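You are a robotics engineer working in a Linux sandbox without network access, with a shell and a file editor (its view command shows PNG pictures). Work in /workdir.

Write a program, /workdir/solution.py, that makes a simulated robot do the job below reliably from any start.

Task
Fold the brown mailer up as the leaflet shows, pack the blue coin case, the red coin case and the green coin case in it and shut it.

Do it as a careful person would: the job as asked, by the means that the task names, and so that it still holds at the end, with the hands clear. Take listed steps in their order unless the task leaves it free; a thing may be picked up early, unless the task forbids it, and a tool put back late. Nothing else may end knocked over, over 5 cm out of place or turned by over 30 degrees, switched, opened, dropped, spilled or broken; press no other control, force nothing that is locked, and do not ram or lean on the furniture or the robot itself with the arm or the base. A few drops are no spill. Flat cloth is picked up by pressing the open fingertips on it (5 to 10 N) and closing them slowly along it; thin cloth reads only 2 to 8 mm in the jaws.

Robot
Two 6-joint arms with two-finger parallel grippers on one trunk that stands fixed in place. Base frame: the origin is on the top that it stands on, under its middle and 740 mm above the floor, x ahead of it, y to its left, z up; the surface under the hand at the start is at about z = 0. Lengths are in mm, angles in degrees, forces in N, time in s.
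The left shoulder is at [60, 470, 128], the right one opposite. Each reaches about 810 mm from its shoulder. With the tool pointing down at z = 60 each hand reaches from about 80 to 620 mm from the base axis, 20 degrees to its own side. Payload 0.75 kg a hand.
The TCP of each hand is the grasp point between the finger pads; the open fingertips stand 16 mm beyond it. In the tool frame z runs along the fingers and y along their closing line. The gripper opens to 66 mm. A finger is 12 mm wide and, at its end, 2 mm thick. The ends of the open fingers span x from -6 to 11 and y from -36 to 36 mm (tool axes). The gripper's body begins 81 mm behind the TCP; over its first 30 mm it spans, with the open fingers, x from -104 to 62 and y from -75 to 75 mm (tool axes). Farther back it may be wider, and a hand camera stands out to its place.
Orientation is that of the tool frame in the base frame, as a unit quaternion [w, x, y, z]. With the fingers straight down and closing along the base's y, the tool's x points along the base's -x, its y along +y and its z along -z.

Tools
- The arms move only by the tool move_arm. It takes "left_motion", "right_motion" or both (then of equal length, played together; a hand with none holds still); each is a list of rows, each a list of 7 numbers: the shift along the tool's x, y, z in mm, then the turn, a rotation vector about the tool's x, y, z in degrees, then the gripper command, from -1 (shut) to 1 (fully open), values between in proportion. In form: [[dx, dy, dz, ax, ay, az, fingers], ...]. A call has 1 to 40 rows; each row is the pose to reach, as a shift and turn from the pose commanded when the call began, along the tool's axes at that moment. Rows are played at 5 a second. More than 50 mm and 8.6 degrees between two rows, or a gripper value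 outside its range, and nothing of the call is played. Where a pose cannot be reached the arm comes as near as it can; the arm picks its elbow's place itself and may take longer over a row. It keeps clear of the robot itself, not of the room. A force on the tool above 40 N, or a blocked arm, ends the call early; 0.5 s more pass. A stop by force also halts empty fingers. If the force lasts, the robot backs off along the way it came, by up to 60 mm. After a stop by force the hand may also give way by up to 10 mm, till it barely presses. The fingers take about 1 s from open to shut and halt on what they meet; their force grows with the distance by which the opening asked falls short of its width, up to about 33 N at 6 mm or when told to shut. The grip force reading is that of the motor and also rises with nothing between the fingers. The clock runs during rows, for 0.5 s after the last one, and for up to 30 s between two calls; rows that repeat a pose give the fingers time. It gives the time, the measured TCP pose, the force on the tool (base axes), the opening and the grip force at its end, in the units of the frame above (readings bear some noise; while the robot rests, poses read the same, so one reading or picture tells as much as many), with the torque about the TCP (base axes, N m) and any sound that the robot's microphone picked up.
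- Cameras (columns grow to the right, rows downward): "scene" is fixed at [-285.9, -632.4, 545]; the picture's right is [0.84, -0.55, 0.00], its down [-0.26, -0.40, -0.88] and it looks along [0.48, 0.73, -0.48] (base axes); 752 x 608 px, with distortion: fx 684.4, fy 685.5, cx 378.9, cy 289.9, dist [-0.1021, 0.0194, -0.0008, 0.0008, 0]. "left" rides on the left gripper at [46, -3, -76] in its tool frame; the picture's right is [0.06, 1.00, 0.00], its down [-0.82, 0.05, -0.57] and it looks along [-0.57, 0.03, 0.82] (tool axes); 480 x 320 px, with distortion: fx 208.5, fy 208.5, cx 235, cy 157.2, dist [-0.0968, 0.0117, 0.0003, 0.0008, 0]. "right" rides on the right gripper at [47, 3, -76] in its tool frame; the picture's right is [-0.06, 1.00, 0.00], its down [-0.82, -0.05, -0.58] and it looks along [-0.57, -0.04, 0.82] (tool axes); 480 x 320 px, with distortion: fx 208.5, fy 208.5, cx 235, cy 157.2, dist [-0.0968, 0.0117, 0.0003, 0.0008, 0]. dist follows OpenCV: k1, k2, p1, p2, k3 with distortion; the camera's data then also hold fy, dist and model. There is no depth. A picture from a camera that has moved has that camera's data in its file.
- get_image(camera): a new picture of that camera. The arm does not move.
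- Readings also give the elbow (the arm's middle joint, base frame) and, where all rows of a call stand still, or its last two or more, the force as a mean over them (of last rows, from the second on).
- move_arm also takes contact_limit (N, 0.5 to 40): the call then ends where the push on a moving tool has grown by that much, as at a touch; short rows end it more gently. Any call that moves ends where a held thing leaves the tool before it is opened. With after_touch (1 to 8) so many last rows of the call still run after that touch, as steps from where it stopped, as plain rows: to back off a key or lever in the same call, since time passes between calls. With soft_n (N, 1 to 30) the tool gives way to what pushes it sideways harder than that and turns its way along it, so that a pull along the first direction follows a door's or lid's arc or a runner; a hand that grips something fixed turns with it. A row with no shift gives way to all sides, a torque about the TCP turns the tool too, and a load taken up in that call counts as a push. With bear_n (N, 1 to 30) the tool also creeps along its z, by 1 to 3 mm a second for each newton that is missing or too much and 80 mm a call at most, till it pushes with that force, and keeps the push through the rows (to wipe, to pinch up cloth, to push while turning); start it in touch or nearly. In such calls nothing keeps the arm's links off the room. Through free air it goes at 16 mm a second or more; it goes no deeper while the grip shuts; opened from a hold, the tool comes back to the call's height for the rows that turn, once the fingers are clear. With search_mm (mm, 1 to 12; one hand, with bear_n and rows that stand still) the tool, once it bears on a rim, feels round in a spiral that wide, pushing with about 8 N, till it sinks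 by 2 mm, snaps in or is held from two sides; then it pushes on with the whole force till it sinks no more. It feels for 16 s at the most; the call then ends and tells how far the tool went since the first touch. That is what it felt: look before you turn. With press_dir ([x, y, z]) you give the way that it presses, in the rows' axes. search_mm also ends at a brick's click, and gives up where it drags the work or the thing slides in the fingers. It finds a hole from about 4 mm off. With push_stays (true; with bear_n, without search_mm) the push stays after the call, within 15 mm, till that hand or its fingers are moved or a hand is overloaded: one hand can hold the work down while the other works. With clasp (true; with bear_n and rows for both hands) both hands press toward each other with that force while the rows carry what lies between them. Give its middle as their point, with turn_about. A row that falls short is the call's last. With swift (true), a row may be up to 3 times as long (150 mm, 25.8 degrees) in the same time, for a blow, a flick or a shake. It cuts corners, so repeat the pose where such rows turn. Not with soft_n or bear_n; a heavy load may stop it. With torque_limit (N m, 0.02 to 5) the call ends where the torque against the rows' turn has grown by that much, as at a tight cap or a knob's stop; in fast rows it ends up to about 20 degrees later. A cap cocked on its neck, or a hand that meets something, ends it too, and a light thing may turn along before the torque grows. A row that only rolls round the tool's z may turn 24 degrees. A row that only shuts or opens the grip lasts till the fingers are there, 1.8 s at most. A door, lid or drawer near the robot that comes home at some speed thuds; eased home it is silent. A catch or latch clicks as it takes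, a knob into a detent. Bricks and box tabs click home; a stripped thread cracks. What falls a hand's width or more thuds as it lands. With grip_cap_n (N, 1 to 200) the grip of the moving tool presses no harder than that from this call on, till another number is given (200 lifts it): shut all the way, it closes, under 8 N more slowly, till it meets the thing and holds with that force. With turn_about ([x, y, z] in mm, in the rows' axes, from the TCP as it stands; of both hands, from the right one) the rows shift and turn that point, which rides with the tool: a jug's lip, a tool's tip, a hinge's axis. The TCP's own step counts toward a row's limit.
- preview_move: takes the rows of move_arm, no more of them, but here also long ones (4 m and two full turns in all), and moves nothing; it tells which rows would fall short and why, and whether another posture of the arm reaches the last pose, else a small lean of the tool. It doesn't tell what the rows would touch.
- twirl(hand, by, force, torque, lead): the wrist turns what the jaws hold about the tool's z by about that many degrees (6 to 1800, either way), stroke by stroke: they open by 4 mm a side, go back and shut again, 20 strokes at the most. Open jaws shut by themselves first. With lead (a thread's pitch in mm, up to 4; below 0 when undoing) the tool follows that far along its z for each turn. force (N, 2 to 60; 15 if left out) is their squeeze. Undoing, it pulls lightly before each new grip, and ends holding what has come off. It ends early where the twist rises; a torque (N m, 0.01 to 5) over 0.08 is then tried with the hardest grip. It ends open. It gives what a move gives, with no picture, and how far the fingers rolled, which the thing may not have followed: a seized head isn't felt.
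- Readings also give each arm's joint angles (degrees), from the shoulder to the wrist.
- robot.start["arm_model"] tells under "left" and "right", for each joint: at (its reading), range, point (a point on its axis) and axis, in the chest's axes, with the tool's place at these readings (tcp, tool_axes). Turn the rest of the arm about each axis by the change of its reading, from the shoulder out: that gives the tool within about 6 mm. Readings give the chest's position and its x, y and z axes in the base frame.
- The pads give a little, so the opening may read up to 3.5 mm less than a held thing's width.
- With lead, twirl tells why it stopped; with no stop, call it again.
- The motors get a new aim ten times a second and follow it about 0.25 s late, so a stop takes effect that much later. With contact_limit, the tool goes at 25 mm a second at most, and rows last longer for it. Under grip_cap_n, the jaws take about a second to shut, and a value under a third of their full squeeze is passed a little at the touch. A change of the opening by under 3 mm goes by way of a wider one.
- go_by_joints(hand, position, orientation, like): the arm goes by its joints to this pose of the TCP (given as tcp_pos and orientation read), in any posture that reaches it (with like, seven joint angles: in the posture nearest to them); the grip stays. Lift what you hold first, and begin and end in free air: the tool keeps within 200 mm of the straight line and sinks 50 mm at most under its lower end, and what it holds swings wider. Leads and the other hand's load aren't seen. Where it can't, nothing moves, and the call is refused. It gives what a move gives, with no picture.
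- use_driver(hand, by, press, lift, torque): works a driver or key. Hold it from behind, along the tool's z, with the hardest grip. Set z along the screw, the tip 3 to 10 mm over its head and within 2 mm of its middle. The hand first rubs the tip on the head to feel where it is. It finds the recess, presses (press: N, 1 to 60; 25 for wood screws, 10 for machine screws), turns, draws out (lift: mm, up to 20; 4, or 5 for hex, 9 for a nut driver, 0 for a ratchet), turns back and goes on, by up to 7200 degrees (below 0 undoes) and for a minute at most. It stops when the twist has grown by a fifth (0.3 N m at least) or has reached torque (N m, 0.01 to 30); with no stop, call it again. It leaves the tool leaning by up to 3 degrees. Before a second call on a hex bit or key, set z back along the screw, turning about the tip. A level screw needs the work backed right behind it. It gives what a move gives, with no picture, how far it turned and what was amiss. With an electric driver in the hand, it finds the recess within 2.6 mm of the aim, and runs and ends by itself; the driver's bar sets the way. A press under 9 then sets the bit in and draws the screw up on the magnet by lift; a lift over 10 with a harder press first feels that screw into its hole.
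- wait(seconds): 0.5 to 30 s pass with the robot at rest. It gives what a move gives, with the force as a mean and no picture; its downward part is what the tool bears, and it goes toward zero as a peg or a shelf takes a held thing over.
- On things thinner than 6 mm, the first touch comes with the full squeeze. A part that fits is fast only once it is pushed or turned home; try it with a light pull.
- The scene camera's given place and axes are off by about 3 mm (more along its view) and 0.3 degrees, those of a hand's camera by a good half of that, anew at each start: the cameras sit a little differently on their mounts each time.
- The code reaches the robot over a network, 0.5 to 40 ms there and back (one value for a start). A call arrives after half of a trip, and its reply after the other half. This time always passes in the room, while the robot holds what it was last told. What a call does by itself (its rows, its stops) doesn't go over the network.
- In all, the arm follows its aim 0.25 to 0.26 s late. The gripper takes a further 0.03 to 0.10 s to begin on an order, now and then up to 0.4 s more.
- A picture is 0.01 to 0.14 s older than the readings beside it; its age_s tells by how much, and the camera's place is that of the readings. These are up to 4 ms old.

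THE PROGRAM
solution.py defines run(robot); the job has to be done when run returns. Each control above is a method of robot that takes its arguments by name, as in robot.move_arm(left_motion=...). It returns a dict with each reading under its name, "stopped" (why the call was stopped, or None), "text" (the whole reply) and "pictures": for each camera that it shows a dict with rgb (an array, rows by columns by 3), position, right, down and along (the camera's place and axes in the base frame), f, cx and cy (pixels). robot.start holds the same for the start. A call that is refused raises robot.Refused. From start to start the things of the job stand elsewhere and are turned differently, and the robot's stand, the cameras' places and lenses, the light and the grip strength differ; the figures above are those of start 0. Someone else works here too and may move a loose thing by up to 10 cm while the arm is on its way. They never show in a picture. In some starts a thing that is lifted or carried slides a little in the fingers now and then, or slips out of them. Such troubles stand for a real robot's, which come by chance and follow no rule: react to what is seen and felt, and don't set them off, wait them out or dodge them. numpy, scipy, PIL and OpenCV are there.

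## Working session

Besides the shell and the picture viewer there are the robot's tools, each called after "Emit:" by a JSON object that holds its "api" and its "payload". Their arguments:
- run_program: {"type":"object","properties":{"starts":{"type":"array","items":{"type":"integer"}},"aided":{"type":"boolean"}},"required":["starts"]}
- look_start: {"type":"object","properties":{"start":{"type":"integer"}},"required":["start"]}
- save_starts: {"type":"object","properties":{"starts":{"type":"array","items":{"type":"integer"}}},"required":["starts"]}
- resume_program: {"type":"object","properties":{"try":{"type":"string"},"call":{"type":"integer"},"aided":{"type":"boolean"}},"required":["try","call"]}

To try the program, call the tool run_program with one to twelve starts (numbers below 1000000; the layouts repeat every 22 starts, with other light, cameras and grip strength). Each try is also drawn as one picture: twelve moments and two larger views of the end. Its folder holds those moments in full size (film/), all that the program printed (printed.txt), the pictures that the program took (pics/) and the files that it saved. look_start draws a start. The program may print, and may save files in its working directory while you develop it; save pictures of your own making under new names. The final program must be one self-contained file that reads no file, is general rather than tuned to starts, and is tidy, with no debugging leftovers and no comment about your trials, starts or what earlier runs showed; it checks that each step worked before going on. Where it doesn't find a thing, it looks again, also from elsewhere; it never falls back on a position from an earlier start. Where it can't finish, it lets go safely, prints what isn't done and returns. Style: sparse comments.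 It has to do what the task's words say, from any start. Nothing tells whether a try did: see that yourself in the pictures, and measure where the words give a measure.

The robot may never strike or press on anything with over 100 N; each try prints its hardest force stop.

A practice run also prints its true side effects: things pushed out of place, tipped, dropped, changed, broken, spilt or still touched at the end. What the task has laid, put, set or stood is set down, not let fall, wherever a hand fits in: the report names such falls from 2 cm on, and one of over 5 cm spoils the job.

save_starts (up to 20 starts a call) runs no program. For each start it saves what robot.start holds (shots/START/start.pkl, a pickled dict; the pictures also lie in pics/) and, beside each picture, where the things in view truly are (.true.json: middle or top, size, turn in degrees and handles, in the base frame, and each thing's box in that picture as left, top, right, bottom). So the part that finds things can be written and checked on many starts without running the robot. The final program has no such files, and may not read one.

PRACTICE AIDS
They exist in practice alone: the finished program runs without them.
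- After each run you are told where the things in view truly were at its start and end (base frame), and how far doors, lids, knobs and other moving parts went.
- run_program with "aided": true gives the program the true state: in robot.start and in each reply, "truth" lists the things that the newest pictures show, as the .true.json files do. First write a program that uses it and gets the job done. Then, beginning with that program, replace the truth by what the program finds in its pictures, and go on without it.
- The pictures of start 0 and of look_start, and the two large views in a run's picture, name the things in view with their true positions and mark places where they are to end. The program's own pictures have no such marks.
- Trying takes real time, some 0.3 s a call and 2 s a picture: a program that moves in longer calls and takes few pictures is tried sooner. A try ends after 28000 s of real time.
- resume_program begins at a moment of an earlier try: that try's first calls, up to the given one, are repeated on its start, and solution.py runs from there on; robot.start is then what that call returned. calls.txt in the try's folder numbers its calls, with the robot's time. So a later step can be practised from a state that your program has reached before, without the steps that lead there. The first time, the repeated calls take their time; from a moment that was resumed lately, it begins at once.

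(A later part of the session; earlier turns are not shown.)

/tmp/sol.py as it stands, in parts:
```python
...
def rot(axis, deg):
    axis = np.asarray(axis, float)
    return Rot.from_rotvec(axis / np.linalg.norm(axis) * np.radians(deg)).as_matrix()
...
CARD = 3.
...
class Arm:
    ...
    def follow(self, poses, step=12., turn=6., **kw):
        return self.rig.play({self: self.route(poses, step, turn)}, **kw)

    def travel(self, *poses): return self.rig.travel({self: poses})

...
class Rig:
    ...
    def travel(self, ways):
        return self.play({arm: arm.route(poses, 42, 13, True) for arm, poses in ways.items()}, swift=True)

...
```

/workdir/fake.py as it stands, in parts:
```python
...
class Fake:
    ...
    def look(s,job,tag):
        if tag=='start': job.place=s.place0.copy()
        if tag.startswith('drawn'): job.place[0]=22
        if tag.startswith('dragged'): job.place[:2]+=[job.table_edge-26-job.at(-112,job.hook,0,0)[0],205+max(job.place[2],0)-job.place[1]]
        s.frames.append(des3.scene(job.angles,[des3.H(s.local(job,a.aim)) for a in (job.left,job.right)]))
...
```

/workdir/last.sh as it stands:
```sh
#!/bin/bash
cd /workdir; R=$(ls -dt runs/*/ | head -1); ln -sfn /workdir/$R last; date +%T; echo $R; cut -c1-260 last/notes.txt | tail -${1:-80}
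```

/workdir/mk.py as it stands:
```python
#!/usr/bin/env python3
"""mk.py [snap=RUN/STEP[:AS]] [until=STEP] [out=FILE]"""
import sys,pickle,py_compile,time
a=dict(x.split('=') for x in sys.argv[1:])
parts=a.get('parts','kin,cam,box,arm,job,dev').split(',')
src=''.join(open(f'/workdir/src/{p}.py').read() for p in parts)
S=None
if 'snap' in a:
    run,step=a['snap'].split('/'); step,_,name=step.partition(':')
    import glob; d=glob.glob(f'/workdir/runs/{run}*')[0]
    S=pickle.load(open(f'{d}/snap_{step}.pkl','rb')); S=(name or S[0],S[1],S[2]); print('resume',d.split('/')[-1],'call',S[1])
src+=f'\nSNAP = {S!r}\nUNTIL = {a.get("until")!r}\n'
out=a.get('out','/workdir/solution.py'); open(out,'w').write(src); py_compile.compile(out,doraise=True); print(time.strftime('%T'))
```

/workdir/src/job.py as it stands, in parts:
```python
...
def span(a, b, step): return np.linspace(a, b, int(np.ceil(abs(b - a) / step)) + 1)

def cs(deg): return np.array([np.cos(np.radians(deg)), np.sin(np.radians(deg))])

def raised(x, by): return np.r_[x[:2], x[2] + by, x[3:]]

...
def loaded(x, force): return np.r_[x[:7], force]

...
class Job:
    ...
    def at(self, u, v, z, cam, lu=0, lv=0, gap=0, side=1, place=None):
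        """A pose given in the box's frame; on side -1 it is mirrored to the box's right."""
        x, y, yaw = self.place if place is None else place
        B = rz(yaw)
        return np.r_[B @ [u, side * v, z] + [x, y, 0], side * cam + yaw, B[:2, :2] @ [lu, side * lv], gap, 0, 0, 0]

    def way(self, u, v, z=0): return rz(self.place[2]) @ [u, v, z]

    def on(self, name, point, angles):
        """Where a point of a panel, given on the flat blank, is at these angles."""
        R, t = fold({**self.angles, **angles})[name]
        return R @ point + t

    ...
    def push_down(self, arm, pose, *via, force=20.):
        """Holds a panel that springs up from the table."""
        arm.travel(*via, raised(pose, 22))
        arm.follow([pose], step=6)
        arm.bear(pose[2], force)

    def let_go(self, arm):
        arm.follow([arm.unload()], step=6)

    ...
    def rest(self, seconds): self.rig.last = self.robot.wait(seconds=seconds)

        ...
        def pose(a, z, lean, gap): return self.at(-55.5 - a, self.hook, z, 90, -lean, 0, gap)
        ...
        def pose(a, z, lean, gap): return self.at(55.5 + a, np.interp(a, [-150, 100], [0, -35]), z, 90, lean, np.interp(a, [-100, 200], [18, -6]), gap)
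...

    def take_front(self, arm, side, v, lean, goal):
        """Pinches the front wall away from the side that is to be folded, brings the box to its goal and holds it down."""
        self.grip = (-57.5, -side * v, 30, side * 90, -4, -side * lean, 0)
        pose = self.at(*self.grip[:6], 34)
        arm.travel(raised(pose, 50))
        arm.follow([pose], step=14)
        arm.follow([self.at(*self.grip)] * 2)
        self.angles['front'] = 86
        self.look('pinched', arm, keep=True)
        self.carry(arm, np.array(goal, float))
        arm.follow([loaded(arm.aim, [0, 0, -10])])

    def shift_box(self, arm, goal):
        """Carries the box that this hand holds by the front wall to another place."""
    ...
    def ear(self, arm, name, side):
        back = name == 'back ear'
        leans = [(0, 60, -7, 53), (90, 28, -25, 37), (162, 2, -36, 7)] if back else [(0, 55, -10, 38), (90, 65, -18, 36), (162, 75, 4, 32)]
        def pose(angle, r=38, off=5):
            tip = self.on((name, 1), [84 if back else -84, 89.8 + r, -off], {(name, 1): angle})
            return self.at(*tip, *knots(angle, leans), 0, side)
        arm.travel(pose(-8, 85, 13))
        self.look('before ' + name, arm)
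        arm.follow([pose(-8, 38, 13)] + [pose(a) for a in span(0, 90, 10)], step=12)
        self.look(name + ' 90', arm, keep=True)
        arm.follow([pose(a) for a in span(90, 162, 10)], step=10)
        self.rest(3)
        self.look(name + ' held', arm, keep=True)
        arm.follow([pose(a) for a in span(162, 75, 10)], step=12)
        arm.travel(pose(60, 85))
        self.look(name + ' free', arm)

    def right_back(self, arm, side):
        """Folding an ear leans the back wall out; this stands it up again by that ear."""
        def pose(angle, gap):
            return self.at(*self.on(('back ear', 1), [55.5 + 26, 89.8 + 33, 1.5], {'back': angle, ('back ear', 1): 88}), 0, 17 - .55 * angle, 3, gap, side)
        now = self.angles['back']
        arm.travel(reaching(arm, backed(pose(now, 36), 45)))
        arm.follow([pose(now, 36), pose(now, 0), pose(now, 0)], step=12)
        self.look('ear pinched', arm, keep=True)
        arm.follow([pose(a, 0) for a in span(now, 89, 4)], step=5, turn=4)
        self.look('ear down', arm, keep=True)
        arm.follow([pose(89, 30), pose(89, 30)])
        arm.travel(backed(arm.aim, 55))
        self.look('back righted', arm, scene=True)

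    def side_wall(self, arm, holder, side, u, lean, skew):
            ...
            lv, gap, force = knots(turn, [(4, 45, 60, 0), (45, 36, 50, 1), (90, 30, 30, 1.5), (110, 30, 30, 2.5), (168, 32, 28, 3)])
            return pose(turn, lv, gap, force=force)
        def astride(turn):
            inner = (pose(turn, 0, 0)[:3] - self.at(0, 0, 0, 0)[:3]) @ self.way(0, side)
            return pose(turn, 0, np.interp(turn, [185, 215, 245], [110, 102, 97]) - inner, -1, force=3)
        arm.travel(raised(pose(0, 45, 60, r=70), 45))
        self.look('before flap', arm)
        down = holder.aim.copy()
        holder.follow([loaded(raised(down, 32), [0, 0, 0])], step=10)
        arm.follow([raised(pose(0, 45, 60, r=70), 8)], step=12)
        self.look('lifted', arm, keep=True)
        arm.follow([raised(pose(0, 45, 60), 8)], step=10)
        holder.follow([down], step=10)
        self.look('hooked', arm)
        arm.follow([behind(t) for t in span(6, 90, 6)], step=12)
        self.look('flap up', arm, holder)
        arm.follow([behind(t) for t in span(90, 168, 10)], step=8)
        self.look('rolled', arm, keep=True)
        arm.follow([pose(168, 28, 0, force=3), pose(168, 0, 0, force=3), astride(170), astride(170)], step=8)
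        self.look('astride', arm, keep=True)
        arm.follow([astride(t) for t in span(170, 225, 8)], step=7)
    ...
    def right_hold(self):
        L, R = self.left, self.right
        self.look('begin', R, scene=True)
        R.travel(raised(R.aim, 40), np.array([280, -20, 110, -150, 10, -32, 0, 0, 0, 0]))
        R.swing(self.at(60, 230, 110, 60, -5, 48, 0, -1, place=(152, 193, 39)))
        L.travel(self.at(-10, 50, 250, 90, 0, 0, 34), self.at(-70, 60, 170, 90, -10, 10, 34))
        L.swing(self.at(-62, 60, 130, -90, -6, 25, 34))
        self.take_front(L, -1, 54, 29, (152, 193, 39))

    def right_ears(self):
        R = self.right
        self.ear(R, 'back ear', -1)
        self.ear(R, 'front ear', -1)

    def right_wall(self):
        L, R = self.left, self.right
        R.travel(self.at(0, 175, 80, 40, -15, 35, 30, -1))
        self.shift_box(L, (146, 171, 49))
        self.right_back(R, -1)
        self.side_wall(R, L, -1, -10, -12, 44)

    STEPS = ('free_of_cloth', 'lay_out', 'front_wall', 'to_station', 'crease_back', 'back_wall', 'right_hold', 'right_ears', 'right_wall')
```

Emit:
{"api": "resume_program", "payload": {"try": "037_start7", "call": 144, "aided": true}}

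```text
start 7: the program ran to its end; ended at 197 s after 40 calls; force stops 0; side effects: sale mailer front is still touched; picture: runs/041_start7/film.png
truly, at the start (base frame, mm): brown mailer middle [127.0, 150.0, 2.0], turned -85.0 degrees; blue coin case middle [214.0, -195.0, 12.0], turned 118.0 degrees; brown mailer inside top [131.0, 151.0, 3.0], turned -85.0 degrees; red coin case middle [137.0, -232.0, 12.0], turned 110.0 degrees; green coin case middle [60.0, -268.0, 12.0], turned 121.0 degrees; brown mailer right lid wing middle [305.0, 63.0, 2.0], turned to -0.0 degrees (shut 90.0, open 0.0); brown mailer right back ear middle [221.0, 44.0, 2.0], turned to -0.0 degrees (shut 90.0, open 0.0); brown tray middle [460.0, -230.0, 15.0], turned -90.0 degrees; brown mailer right wall top middle [142.0, -4.0, 2.0], turned to -0.0 degrees (shut 90.0, open 0.0); brown mailer right outer wall middle [139.0, 28.0, 2.0], turned to 0.0 degrees (shut 90.0, open 0.0); brown mailer right inner wall middle [145.0, -35.0, 2.0], turned to -0.0 degrees (shut 90.0, open 0.0); brown mailer lid middle [294.0, 166.0, 2.0], turned to 0.4 degrees (shut 90.0, open 0.0); brown mailer back wall middle [212.0, 158.0, 2.0], turned to 0.2 degrees (shut 90.0, open 0.0); red cloth middle [432.0, 130.0, 10.0], its own corners [[385.0, 322.0, 1.0], [374.0, -63.0, 1.0], [503.0, -63.0, 1.0], [478.0, 325.0, 2.0]], 41% lying open; brown mailer tuck flap middle [373.0, 173.0, 3.0], turned to 0.1 degrees (shut 90.0, open 0.0); grey goods tray middle [137.0, -232.0, 6.0], turned 115.0 degrees
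truly, at the end (base frame, mm): brown mailer middle [148.0, 173.0, 2.0], turned -42.0 degrees; blue coin case middle [214.0, -195.0, 12.0], turned 118.0 degrees; brown mailer inside top [151.0, 176.0, 3.0], turned -42.0 degrees; red coin case middle [137.0, -232.0, 12.0], turned 110.0 degrees; green coin case middle [60.0, -268.0, 12.0], turned 121.0 degrees; brown mailer right inner wall middle [228.0, 101.0, 68.0], turned to 59.9 degrees (shut 90.0, open 0.0); brown mailer left front ear middle [23.0, 205.0, 29.0], turned to -6.1 degrees (shut 90.0, open 0.0); brown mailer front wall middle [109.0, 130.0, 30.0], turned to 84.8 degrees (shut 90.0, open 0.0); brown mailer right wall top middle [245.0, 85.0, 49.0], turned to 37.2 degrees (shut 90.0, open 0.0); brown mailer left outer wall middle [58.0, 255.0, 2.0], turned to 0.3 degrees (shut 90.0, open 0.0); brown mailer right lid wing middle [276.0, 160.0, 112.0], turned to 0.2 degrees (shut 90.0, open 0.0); brown mailer left wall top middle [34.0, 277.0, 2.0], turned to -0.0 degrees (shut 90.0, open 0.0); brown mailer left back ear middle [106.0, 297.0, 28.0], turned to -1.0 degrees (shut 90.0, open 0.0); brown mailer lid middle [200.0, 230.0, 111.0], turned to 8.6 degrees (shut 90.0, open 0.0); brown mailer back wall middle [191.0, 220.0, 30.0], turned to 75.0 degrees (shut 90.0, open 0.0); brown mailer left inner wall middle [10.0, 299.0, 2.0], turned to -0.0 degrees (shut 90.0, open 0.0)
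truly, parts that move: brown mailer right lid wing turns from 90 (shut) to 0 (open) degrees: -0 at the start, -0 to 0.2 on the way, 0.2 at the end; brown mailer right back ear turns from 90 (shut) to 0 (open) degrees: -0 at the start, -0 to 100.4 on the way, 82.3 at the end; brown mailer right wall top turns from 90 (shut) to 0 (open) degrees: -0 at the start, -0 to 71.6 on the way, 37.2 at the end; brown mailer right outer wall turns from 90 (shut) to 0 (open) degrees: 0 at the start, 0 to 91.3 on the way, 49.7 at the end; brown mailer right inner wall turns from 90 (shut) to 0 (open) degrees: -0 at the start, -0 to 111.3 on the way, 59.9 at the end; brown mailer lid turns from 90 (shut) to 0 (open) degrees: 0.4 at the start, 0.4 to 8.7 on the way, 8.6 at the end; brown mailer back wall turns from 90 (shut) to 0 (open) degrees: 0.2 at the start, 0.2 to 78.8 on the way, 75 at the end; brown mailer tuck flap turns from 90 (shut) to 0 (open) degrees: 0.1 at the start, 0.1 to 0.1 on the way, 0.1 at the end
```

```bash
cd /workdir && ./last.sh 100 | grep -v '^       l' | sed 's/Lback ear=-1.0 //; s/Lfront ear=-6.2 //'
```

```text
01:20:54
runs/041_start7/
== right_wall 144 162.1
[147] shifted t=164.8 [148.0, 176.0, 2.0] -41.0 0 front=84.3 Rback ear=82.2 Rfront ear=92.1
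       r tip [  -4.7 -164.7   78.5] miss [-2.  -0.  -1.5] F [10.4  3.4 -2.4] gap 29.9 shift [ 2.   0.  -7.1]
[150] ear pinched t=169.3 [148.0, 176.0, 2.0] -41.0 0 back=64.5 front=83.9 Rback ear=89.2 Rfront ear=92.1
       r tip [ 38.9 -86.   39.6] miss [1.3 4.9 0.1] F [3.8 5.3 7.2] gap 2.0 shift [ 2.   0.  -7.1]
[152] ear down t=170.7 [148.0, 173.0, 2.0] -42.0 0 back=78.7 front=84.4 Rback ear=88.1 Rfront ear=92.1
       r tip [ 23.9 -89.8  34.5] miss [0.9 1.2 6.5] F [12.9  6.2  0.2] gap 1.8 shift [ 2.   0.  -7.1]
[156] back righted t=173.3 [148.0, 174.0, 2.0] -42.0 0 front=84.3 lid=8.7 Rback ear=82.3 Rfront ear=92.1
       r tip [ -7.5 -92.7  73.9] miss [-1.4  0.9 -0.8] F [10.8  6.2 -1.4] gap 29.8 shift [ 2.   0.  -7.1]
[158] before flap t=176.0 [147.0, 174.0, 2.0] -41.0 0 back=78.8 front=84.3 Lfront ear=-6.2
       r tip [  10.1 -213.1   65. ] miss [-0.2  0.4  3.5] F [-13.4   1.3  -0.3] gap 60.3 shift [ 2.   0.  -7.1]
[161] lifted t=178.6 [144.0, 170.0, 19.0] -41.0 18 front=67.8 Rback ear=82.3 Rfront ear=92.1
       r tip [   9.5 -214.5   24.8] miss [-0.7 -1.1  0.3] F [ 2.4 -0.3  3.3] gap 60.3 shift [ 2.   0.  -7.1]
[164] hooked t=181.4 [145.0, 176.0, 2.0] -41.0 0 back=73.1 front=84.7 Rback ear=82.3 Rfront ear=92.1 Rinner=5.5 Router=7.4 Rtop=5.9
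       r tip [  12.2 -187.    24.3] miss [ 2.  -5.5 -0.3] F [-10.3  -4.3   0.5] gap 60.9 shift [ 2.   0.  -7.1]
[167] flap up t=184.6 [146.0, 176.0, 2.0] -41.0 0 front=84.6 lid=8.7 Rback ear=87.4 Rinner=6.5 Router=84.2 Rtop=7.3
       r tip [ -6.9 -82.4 114.9] miss [-0.6  0.4  2.6] F [-10.6  -5.6  -1.4] gap 30.4 shift [ 2.   0.  -7.1]
[169] rolled t=186.8 [146.0, 176.0, 2.0] -41.0 0 back=73.3 front=84.5 lid=8.7 Rback ear=100.4 Rinner=14.3 Router=91.3 Rtop=59.6
       r tip [ -7.4 -40.1  82.7] miss [-0.1 -0.6  2.2] F [10.4  3.7  2.4] gap 28.9 shift [ 2.   0.  -7.1]
[171] astride t=189.7 [146.0, 176.0, 2.0] -41.0 0 back=73.4 front=84.6 lid=8.7 Rback ear=87.1 Rinner=12.2 Router=83.2 Rtop=71.6
       r tip [-11.2 -79.7  71.9] miss [-1.2  0.4  1.2] F [11.2  9.2  2.6] gap 59.9 shift [ 2.   0.  -7.1]
[173] half down t=191.6 [147.0, 175.0, 2.0] -41.0 0 back=73.7 front=84.8 Rback ear=88.7 Rinner=84.0 Router=87.8 Rtop=49.4
       r tip [-11.  -78.6  37.3] miss [-1.   0.8  3. ] F [-11.   -5.6   2. ] gap 42.2 shift [ 2.   0.  -7.1]
[175] down t=192.9 [148.0, 174.0, 2.0] -42.0 0 back=74.0 front=84.8 Lfront ear=-6.1 Rback ear=89.2 Rinner=108.1 Router=89.2 Rtop=41.1
       r tip [-11.4 -82.4  35.8] miss [-1.4  8.6 14.5] F [-3.   2.3  8.9] gap 21.9 shift [ 2.   0.  -7.1]
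[177] squeezed t=193.6 [148.0, 174.0, 2.0] -42.0 0 back=74.3 front=84.8 Lfront ear=-6.1 Rback ear=89.3 Rinner=110.6 Router=89.3 Rtop=39.2
       r tip [-11.3 -82.5  35.6] miss [-1.3  7.4 14.6] F [-15.9  -5.8   8.5] gap 21.4 shift [ 2.   0.  -7.1]
[179] pressed t=194.4 [148.0, 174.0, 2.0] -42.0 0 back=74.5 front=84.7 Lfront ear=-6.1 Rback ear=89.3 Rinner=111.3 Router=89.3 Rtop=38.7
       r tip [-11.1 -82.4  35.5] miss [-1.1  7.5 14.5] F [-3.2  2.9 22.3] gap 21.3 shift [ 2.   0.  -7.1]
[181] opened t=195.9 [148.0, 174.0, 2.0] -42.0 0 back=74.9 front=84.7 Lfront ear=-6.1 Rback ear=89.2 Rinner=106.0 Router=89.0 Rtop=39.8
       r tip [-10.6 -84.4  26.9] miss [-0.6  5.5  5.9] F [-10.5  -3.9   2.9] gap 44.3 shift [ 2.   0.  -7.1]
[184] side free t=197.2 [148.0, 173.0, 2.0] -42.0 0 front=84.8 Lfront ear=-6.1 lid=8.6 Rback ear=82.3 Rinner=59.9 Router=49.7 Rtop=37.2
       r tip [-23.4 -87.7  83.6] miss [ 0.1  2.2 -0.9] F [ 0.2 -0.9 -4.6] gap 44.1 shift [ 2.   0.  -7.1]
== end 184 197.2
```

```bash
cd /workdir && python3 - <<'E'
s=open('src/job.py').read()
s=s.replace("""    def take_front(self""","""    def press_back(self):
        L, R = self.left, self.right
        hold = (-180, 8, -36)
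        self.push_down(R, self.at(-5, -150, CARD, *hold), self.at(10, -160, 55, *hold))
        def behind(angle, off=1, force=0.):
            c, s = cs(angle)
            x = self.at(*self.on('lid', [145, -15, -off], {'back': angle}), 90, max(136 - angle, -8), 0, 0)
            return loaded(x, force * self.way(-s, 0, c))
        now = self.angles['back']
        L.travel(self.at(130, -15, 235, 90, 25, 0, 0), behind(now, 45))
        self.look('behind', L)
        L.follow([behind(now)] + [behind(a, force=2.5) for a in span(now + 10, 153, 6)], step=12)
        self.rest(6)
        self.look('back held', L, R, keep=True)
        L.follow([behind(a) for a in span(153, 80, 6)], step=14)
        L.travel(behind(80, 45), self.at(130, -15, 235, 90, 25, 0, 0))
        self.look('back free', L, R)
        self.let_go(R)
        R.travel(self.at(10, -190, 60, *hold))

    def take_front(self""")
s=s.replace("'back_wall', 'right_hold'","'back_wall', 'press_back', 'right_hold'")
s=s.replace("(-57.5, -side * v, 30, side * 90, -4, -side * lean, 0)","(-56.5, -side * v, 30, side * 90, -1.5, -side * lean, 0)").replace("pose = self.at(*self.grip[:6], 34)","pose = self.at(self.grip[0] - 6, *self.grip[1:6], 50)").replace("self.angles['front'] = 86","self.angles['front'] = 88")
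s=s.replace("""        holder.follow([loaded(raised(down, 32), [0, 0, 0])], step=10)
""","""        pivot, roll = self.at(0, -93, 0, 0, side=side)[:3], 5.5 * side
        holder.follow([np.r_[pivot + rot(self.way(1, 0), roll) @ (down[:3] - pivot) + [0, 0, 3], down[3], down[4:6] + self.way(0, -roll)[:2], 0, 0, 0, 0]], step=10, turn=2)
""").replace("holder.follow([down], step=10)","holder.follow([down], step=10, turn=2)")
s=s.replace("        arm.follow([pose(a, 0) for a in span(now, 89, 4)], step=5, turn=4)","        arm.follow([loaded(pose(a, 0), [0, 0, -4]) for a in span(now, 91, 4)], step=5, turn=4)")
s=s.replace("[84 if back else -84, 89.8 + r, -off]","[78 if back else -84, 89.8 + r, -off]")
a=s.index("    def right_ears("); b=s.index("    STEPS")
s=s[:a]+'''    def right_ears(self):
        L, R = self.left, self.right
        self.ear(R, 'back ear', -1)
        R.travel(self.at(0, 175, 80, 40, -15, 35, 30, -1))
        self.shift_box(L, (146, 171, 49))
        self.look('lean', R)
        self.right_back(R, -1)
        self.ear(R, 'front ear', -1)

    def right_wall(self):
        self.side_wall(self.right, self.left, -1, -10, -12, 44)

'''+s[b:]
s=s.replace("        arm.travel(pose(-8, 85, 13))","        arm.travel(*[] if back else [self.at(-20, 165, 85, 40, -15, 30, 0, side)], pose(-8, 85, 13))")
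s=s.replace("        L.travel(self.at(-10, 50, 250, 90, 0, 0, 34),","        L.travel(self.at(100, 30, 250, 90, 10, 0, 34), self.at(-10, 50, 250, 90, 0, 0, 34),")
open('src/job.py','w').write(s)
import pickle,base64
S=pickle.load(open('runs/036_start7/snap_end.pkl','rb')); d=pickle.loads(base64.b64decode(S[2])); d['angles'].update(back=78.4,lid=9.1,front=84)
pickle.dump((S[0],S[1],base64.b64encode(pickle.dumps(d)).decode()),open('runs/036_start7/snap_end.pkl','wb'))
E
python3 fake.py snap=036_start7/end:press_back lim=14 2>&1 | tail -30 | cut -c1-220 | grep -v ==; ./mk.py snap=036_start7/end:press_back
```

```text
  t=5 press_back  n=16 L:tuck/motor=-24@9 L:tuck/rail=-15@10 L:lid/g1=-13@8 L:lid/g-1=-11@6 L:lid/rail=-10@11 L:wingR/big=7@11
  t=15 press_back  n=12 L:tuck/motor=-23@5 L:tuck/rail=-15@4 L:lid/g1=-14@6 L:lid/g-1=-11@7 L:lid/rail=-10@3 L:wingR/big=7@3
  t=18 press_back swift n=7 L:lid/f-1=9@0
  t=42 ear<right_ears  n=8 R:front earR/rail=12@5 R:front earR/g1=14@2
  t=47 ear<right_ears  n=10 R:front earR/rail=12@1 R:front earR/g1=14@5
  t=65 ear<right_ears  n=5 R:front earR/g1=9@3
  t=70 ear<right_ears  n=6 R:front earR/g1=9@0
  t=71 ear<right_ears swift n=4 R:front earR/f1=7@0
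  t=89 side_wall<right_wall  n=4 R:front/g-1=14@3
  t=90 side_wall<right_wall  n=1 R:front/g-1=14@0
  t=91 side_wall<right_wall  n=1 R:front/g-1=14@0
  t=92 side_wall<right_wall  n=3 R:front/g-1=14@0

resume 036_start7 call 111
01:22:12
```

Emit:
{"api": "resume_program", "payload": {"try": "036_start7", "call": 111, "aided": true}}

```text
start 7: the program ran to its end; ended at 220 s after 89 calls; force stops 0; side effects: sale mailer front is still touched; picture: runs/042_start7/film.png
truly, at the start (base frame, mm): brown mailer middle [127.0, 150.0, 2.0], turned -85.0 degrees; blue coin case middle [214.0, -195.0, 12.0], turned 118.0 degrees; brown mailer inside top [131.0, 151.0, 3.0], turned -85.0 degrees; red coin case middle [137.0, -232.0, 12.0], turned 110.0 degrees; green coin case middle [60.0, -268.0, 12.0], turned 121.0 degrees; brown mailer right lid wing middle [305.0, 63.0, 2.0], turned to -0.0 degrees (shut 90.0, open 0.0); brown mailer right back ear middle [221.0, 44.0, 2.0], turned to -0.0 degrees (shut 90.0, open 0.0); brown tray middle [460.0, -230.0, 15.0], turned -90.0 degrees; brown mailer right wall top middle [142.0, -4.0, 2.0], turned to -0.0 degrees (shut 90.0, open 0.0); brown mailer right outer wall middle [139.0, 28.0, 2.0], turned to 0.0 degrees (shut 90.0, open 0.0); brown mailer right inner wall middle [145.0, -35.0, 2.0], turned to -0.0 degrees (shut 90.0, open 0.0); brown mailer lid middle [294.0, 166.0, 2.0], turned to 0.4 degrees (shut 90.0, open 0.0); brown mailer back wall middle [212.0, 158.0, 2.0], turned to 0.2 degrees (shut 90.0, open 0.0); red cloth middle [432.0, 130.0, 10.0], its own corners [[385.0, 322.0, 1.0], [374.0, -63.0, 1.0], [503.0, -63.0, 1.0], [478.0, 325.0, 2.0]], 41% lying open; brown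 mailer tuck flap middle [373.0, 173.0, 3.0], turned to 0.1 degrees (shut 90.0, open 0.0); grey goods tray middle [137.0, -232.0, 6.0], turned 115.0 degrees
truly, at the end (base frame, mm): brown mailer middle [146.0, 172.0, 2.0], turned -41.0 degrees; blue coin case middle [214.0, -195.0, 12.0], turned 118.0 degrees; brown mailer inside top [148.0, 175.0, 3.0], turned -41.0 degrees; red coin case middle [137.0, -232.0, 12.0], turned 110.0 degrees; green coin case middle [60.0, -268.0, 12.0], turned 121.0 degrees; brown mailer right inner wall middle [226.0, 102.0, 67.0], turned to 60.5 degrees (shut 90.0, open 0.0); brown mailer left front ear middle [21.0, 202.0, 29.0], turned to -6.1 degrees (shut 90.0, open 0.0); brown mailer front wall middle [108.0, 129.0, 30.0], turned to 87.4 degrees (shut 90.0, open 0.0); brown mailer right wall top middle [244.0, 86.0, 50.0], turned to 38.7 degrees (shut 90.0, open 0.0); brown mailer left outer wall middle [53.0, 252.0, 2.0], turned to 0.8 degrees (shut 90.0, open 0.0); brown mailer right lid wing middle [269.0, 156.0, 113.0], turned to 0.0 degrees (shut 90.0, open 0.0); brown mailer left wall top middle [29.0, 274.0, 2.0], turned to 1.0 degrees (shut 90.0, open 0.0); brown mailer lid middle [191.0, 224.0, 112.0], turned to 8.9 degrees (shut 90.0, open 0.0); brown mailer left back ear middle [103.0, 296.0, 28.0], turned to -9.6 degrees (shut 90.0, open 0.0); brown mailer back wall middle [186.0, 218.0, 30.0], turned to 78.5 degrees (shut 90.0, open 0.0); brown mailer left inner wall middle [5.0, 295.0, 4.0], turned to 0.6 degrees (shut 90.0, open 0.0)
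truly, parts that move: brown mailer right lid wing turns from 90 (shut) to 0 (open) degrees: -0 at the start, -0 to 0.3 on the way, 0 at the end; brown mailer right back ear turns from 90 (shut) to 0 (open) degrees: -0 at the start, -26.2 to 146.2 on the way, 83 at the end; brown mailer right wall top turns from 90 (shut) to 0 (open) degrees: -0 at the start, -0 to 75.8 on the way, 38.7 at the end; brown mailer right outer wall turns from 90 (shut) to 0 (open) degrees: 0 at the start, -0.1 to 90.6 on the way, 49.9 at the end; brown mailer right inner wall turns from 90 (shut) to 0 (open) degrees: -0 at the start, -0 to 112.6 on the way, 60.5 at the end; brown mailer lid turns from 90 (shut) to 0 (open) degrees: 0.4 at the start, 0.4 to 22 on the way, 8.9 at the end; brown mailer back wall turns from 90 (shut) to 0 (open) degrees: 0.2 at the start, 0.2 to 147.3 on the way, 78.5 at the end; brown mailer tuck flap turns from 90 (shut) to 0 (open) degrees: 0.1 at the start, 0.1 to 1.5 on the way, 1.4 at the end
```

```bash
cd /workdir && ./last.sh 130 | grep -v '^       l' | sed 's/Lback ear=-[0-9.]* //; s/Lfront ear=-[0-9.]* //; s/ shift .*//'
```

```text
01:26:30
runs/042_start7/
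== press_back 111 118.4
[116] behind t=123.9 [57.0, 187.0, 2.0] -69.0 0 back=78.4 lid=9.1 Rback ear=-1.1 Rfront ear=-6.2 tuck=1.5
       r tip [  -7.7 -149.4    0.8] miss [-2.7  0.6 -2.2] F [ 2.8  7.4 15.1] gap 0.1
[120] back held t=134.2 [57.0, 187.0, 2.0] -69.0 0 back=147.3 front=79.7 lid=11.6 Rback ear=-26.2 Rfront ear=-6.2 tuck=1.4
       r tip [  -5.3 -148.7    0.7] miss [-2.8  0.2 -2.3] F [ 2.6  5.2 15.3] gap 0.1
[124] back free t=139.0 [57.0, 186.0, 2.0] -69.0 0 back=87.6 front=79.6 lid=9.8 Rback ear=-10.2 Rfront ear=-6.2 tuck=1.4
       r tip [  -5.3 -148.7    0.8] miss [-2.9  0.1 -2.2] F [ 3.   4.3 14.4] gap 0.1
== right_hold 126 141.4
[128] begin t=141.4 [58.0, 184.0, 2.0] -69.0 0 back=87.1 front=79.6 lid=9.7 Rback ear=-10.2 Rfront ear=-6.2 tuck=1.4
       r tip [   7.8 -189.6   59.2] miss [-2.2  0.4 -0.8] F [ 4.2  5.8 -4.6] gap 0.1
[136] pinched t=155.7 [62.0, 187.0, 2.0] -69.0 0 back=85.7 front=87.3 lid=9.4 Rfront ear=-6.2
       r tip [ 220.5 -226.   110.7] miss [ 1.3 -0.5  0.7] F [-6.1 -2.6  0.5] gap 0.1
[138] shifted to [152. 193.  39.] t=158.2 [156.0, 196.0, 2.0] -51.0 0 back=85.0 front=87.6 lid=9.4
       r tip [  61.3 -230.9  110.5] miss [ 1.3 -0.9  0.5] F [-4.5 -0.1  0. ] gap 0.1
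== right_ears 139 158.9
[141] before back ear t=160.4 [156.0, 196.0, 2.0] -51.0 0 front=87.4 Rback ear=-10.2
       r tip [  81.2 -170.7   19.8] miss [-1.6  1.3 -2.8] F [-12.4  -2.7   1.4] gap 0.1
[143] back ear 90 t=163.6 [156.0, 197.0, 2.0] -50.0 0 back=84.3 front=87.6 Rback ear=85.6 Rfront ear=-6.2
       r tip [ 19.2 -98.1  25. ] miss [ 0.5 -1.8 -0.8] F [ 9.7  4.6 -3.8] gap 0.1
[146] back ear held t=169.3 [156.0, 197.0, 2.0] -50.0 0 back=72.4 front=87.5 lid=9.3 Rback ear=146.2 Rfront ear=-6.2
       r tip [ 38.8 -55.4  24.9] miss [ 0.1  0.2 -0. ] F [-8.9 -9.  -0.2] gap 0.1
[149] back ear free t=173.1 [156.0, 197.0, 2.0] -50.0 0 front=87.5 Rback ear=83.0 Rfront ear=-6.2
       r tip [ -13.6 -138.6   27. ] miss [-0.  -0.7 -0.5] F [ 9.   4.1 -3.2] gap 0.1
[152] shifted t=176.0 [147.0, 175.0, 2.0] -41.0 0 front=86.6 Rback ear=82.9 Rfront ear=-6.2
       r tip [  -5.  -163.8   81.2] miss [-0.  -0.3  1.2] F [ 0.2  0.5 -5.1] gap 29.8
[153] lean t=176.0 [147.0, 175.0, 2.0] -41.0 0 front=86.6 Rback ear=82.9 Rfront ear=-6.2
       r tip [  -8.6 -165.7   81.2] miss [-0.  -0.3  1.2] F [ 0.2  0.5 -5.1] gap 29.8
[156] ear pinched t=180.6 [147.0, 174.0, 2.0] -41.0 0 back=72.7 front=86.5 Rback ear=88.7 Rfront ear=-6.2
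       r tip [ 24.9 -87.7  30.2] miss [1.1 3.3 1.1] F [-9.5 -3.5  0.1] gap 1.9
[158] ear down t=181.3 [147.0, 172.0, 2.0] -42.0 0 back=74.8 front=86.8 Rback ear=88.6 Rfront ear=-6.2
       r tip [ 22.2 -88.9  29. ] miss [0.1 2.1 2.1] F [11.9  7.6 -0.1] gap 1.9
[162] back righted t=184.0 [147.0, 172.0, 2.0] -41.0 0 front=86.8 lid=9.0 Rback ear=83.0 Rfront ear=-6.2
       r tip [ -7.  -93.2  73.5] miss [-0.9  0.5 -1.1] F [11.1  6.2 -1.2] gap 30.2
[164] before front ear t=186.4 [147.0, 172.0, 2.0] -41.0 0 back=74.9 front=86.6 Rfront ear=-6.2
       r tip [ -82.8 -172.    27.7] miss [-0.1 -0.1 -1.3] F [10.   1.8 -2.5] gap 0.0
[166] front ear 90 t=189.1 [147.0, 173.0, 2.0] -41.0 0 front=86.7 Rback ear=82.9 Rfront ear=85.9
       r tip [-17.9 -97.3  31. ] miss [ 0.6 -1.  -0.3] F [-9.1 -4.1  0.7] gap 0.0
[169] front ear held t=194.2 [147.0, 173.0, 2.0] -41.0 0 back=74.9 front=86.5 Rback ear=82.9 Rfront ear=165.2
       r tip [-36.2 -57.   31.5] miss [ 2.4 -1.4  0.9] F [-9.2 -4.8 -0.7] gap 0.0
[172] front ear free t=197.4 [146.0, 173.0, 2.0] -41.0 0 front=86.5 Rback ear=82.9 Rfront ear=94.4
       r tip [  12.9 -138.    33.1] miss [-1.  -0.1  0.6] F [-11.1  -0.8   0.3] gap 0.0
== right_wall 172 197.4
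[174] before flap t=199.2 [146.0, 173.0, 2.0] -41.0 0 back=74.9 front=86.5 Rback ear=82.9
       r tip [   9.7 -213.3   63.6] miss [-0.6  0.2  2. ] F [-12.8  -0.    0.4] gap 59.7
[177] lifted t=201.6 [146.0, 175.0, 13.0] -41.0 5 back=75.0 front=86.5 Louter=3.7 Ltop=1.0 Rback ear=82.9
       r tip [   9.1 -214.2   26.4] miss [-1.1 -0.7  1.9] F [3.7 0.7 3.3] gap 59.7
[180] hooked t=204.1 [145.0, 176.0, 2.0] -40.0 0 back=75.0 front=87.0 Louter=0.9 Ltop=1.0 Rback ear=82.9 Rfront ear=94.4 Rinner=4.9 Router=10.5 Rtop=5.6
       r tip [   9.3 -182.5   24.4] miss [-0.9 -1.  -0.2] F [-11.4  -2.6   1.9] gap 60.1
[183] flap up t=207.2 [145.0, 175.0, 2.0] -40.0 0 front=86.8 Louter=0.9 Ltop=1.0 lid=9.0 Rback ear=87.3 Rinner=6.3 Router=83.3 Rtop=7.1
       r tip [ -8.1 -84.5 111.7] miss [-1.7 -1.7 -0.6] F [-11.4  -5.4  -0.2] gap 29.9
[185] rolled t=209.4 [145.0, 175.0, 2.0] -40.0 0 back=75.5 front=86.8 Louter=0.9 Ltop=1.0 lid=9.0 Rback ear=97.5 Rinner=14.0 Router=90.6 Rtop=61.1
       r tip [ -7.6 -40.9  82.5] miss [-0.3 -1.3  2. ] F [10.   3.6  1.8] gap 28.6
[187] astride t=212.3 [145.0, 174.0, 2.0] -40.0 0 back=76.2 front=86.9 Louter=0.9 Ltop=1.0 lid=9.0 Rback ear=86.7 Rinner=12.1 Router=80.8 Rtop=75.8
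       r tip [-11.5 -79.9  70.7] miss [-1.5  0.1 -0.1] F [11.   7.6  2.4] gap 59.8
[189] half down t=214.0 [145.0, 174.0, 2.0] -40.0 0 back=76.9 front=87.0 Louter=0.9 Ltop=1.0 lid=8.9 Rback ear=88.8 Rinner=73.0 Router=87.5 Rtop=60.1
       r tip [-10.3 -77.7  37.1] miss [-0.3  1.7  2.8] F [-11.2  -6.    1.3] gap 41.3
[191] down t=215.9 [146.0, 174.0, 2.0] -40.0 0 back=77.4 front=87.0 Louter=0.8 Ltop=1.0 Rback ear=89.3 Rinner=111.7 Router=89.4 Rtop=51.2
       r tip [ -9.8 -84.   35. ] miss [ 0.2  6.9 13.7] F [ 1.8  4.4 12.7] gap 15.0
[193] squeezed t=216.6 [146.0, 174.0, 2.0] -40.0 0 back=77.8 front=87.0 Louter=0.8 Ltop=1.0 Rback ear=89.4 Rinner=112.4 Router=89.5 Rtop=50.9
       r tip [ -9.8 -84.1  34.8] miss [ 0.2  5.8 13.8] F [-14.8  -5.    7.9] gap 15.1
[195] pressed t=217.3 [146.0, 174.0, 2.0] -40.0 0 back=78.1 front=87.0 Louter=0.8 Ltop=1.0 Rback ear=89.4 Rinner=112.6 Router=89.5 Rtop=50.8
       r tip [ -9.8 -84.1  34.8] miss [ 0.2  5.8 13.8] F [-8.4 -2.  15.3] gap 15.1
[197] opened t=218.9 [146.0, 174.0, 2.0] -40.0 0 back=78.5 front=86.9 Louter=0.8 Ltop=1.0 Rback ear=89.2 Rinner=100.4 Router=88.8 Rtop=53.7
       r tip [ -9.4 -88.2  24.9] miss [0.6 1.7 3.9] F [-6.1 -2.2  1.7] gap 44.1
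[200] side free t=220.2 [146.0, 172.0, 2.0] -41.0 0 front=87.4 Louter=0.8 Ltop=1.0 lid=8.9 Rback ear=83.0 Rinner=60.5 Router=49.9 Rtop=38.7
       r tip [-22.6 -89.7  87.1] miss [0.9 0.2 2.5] F [ 4.   3.  -2.3] gap 43.9
== end 200 220.2
```

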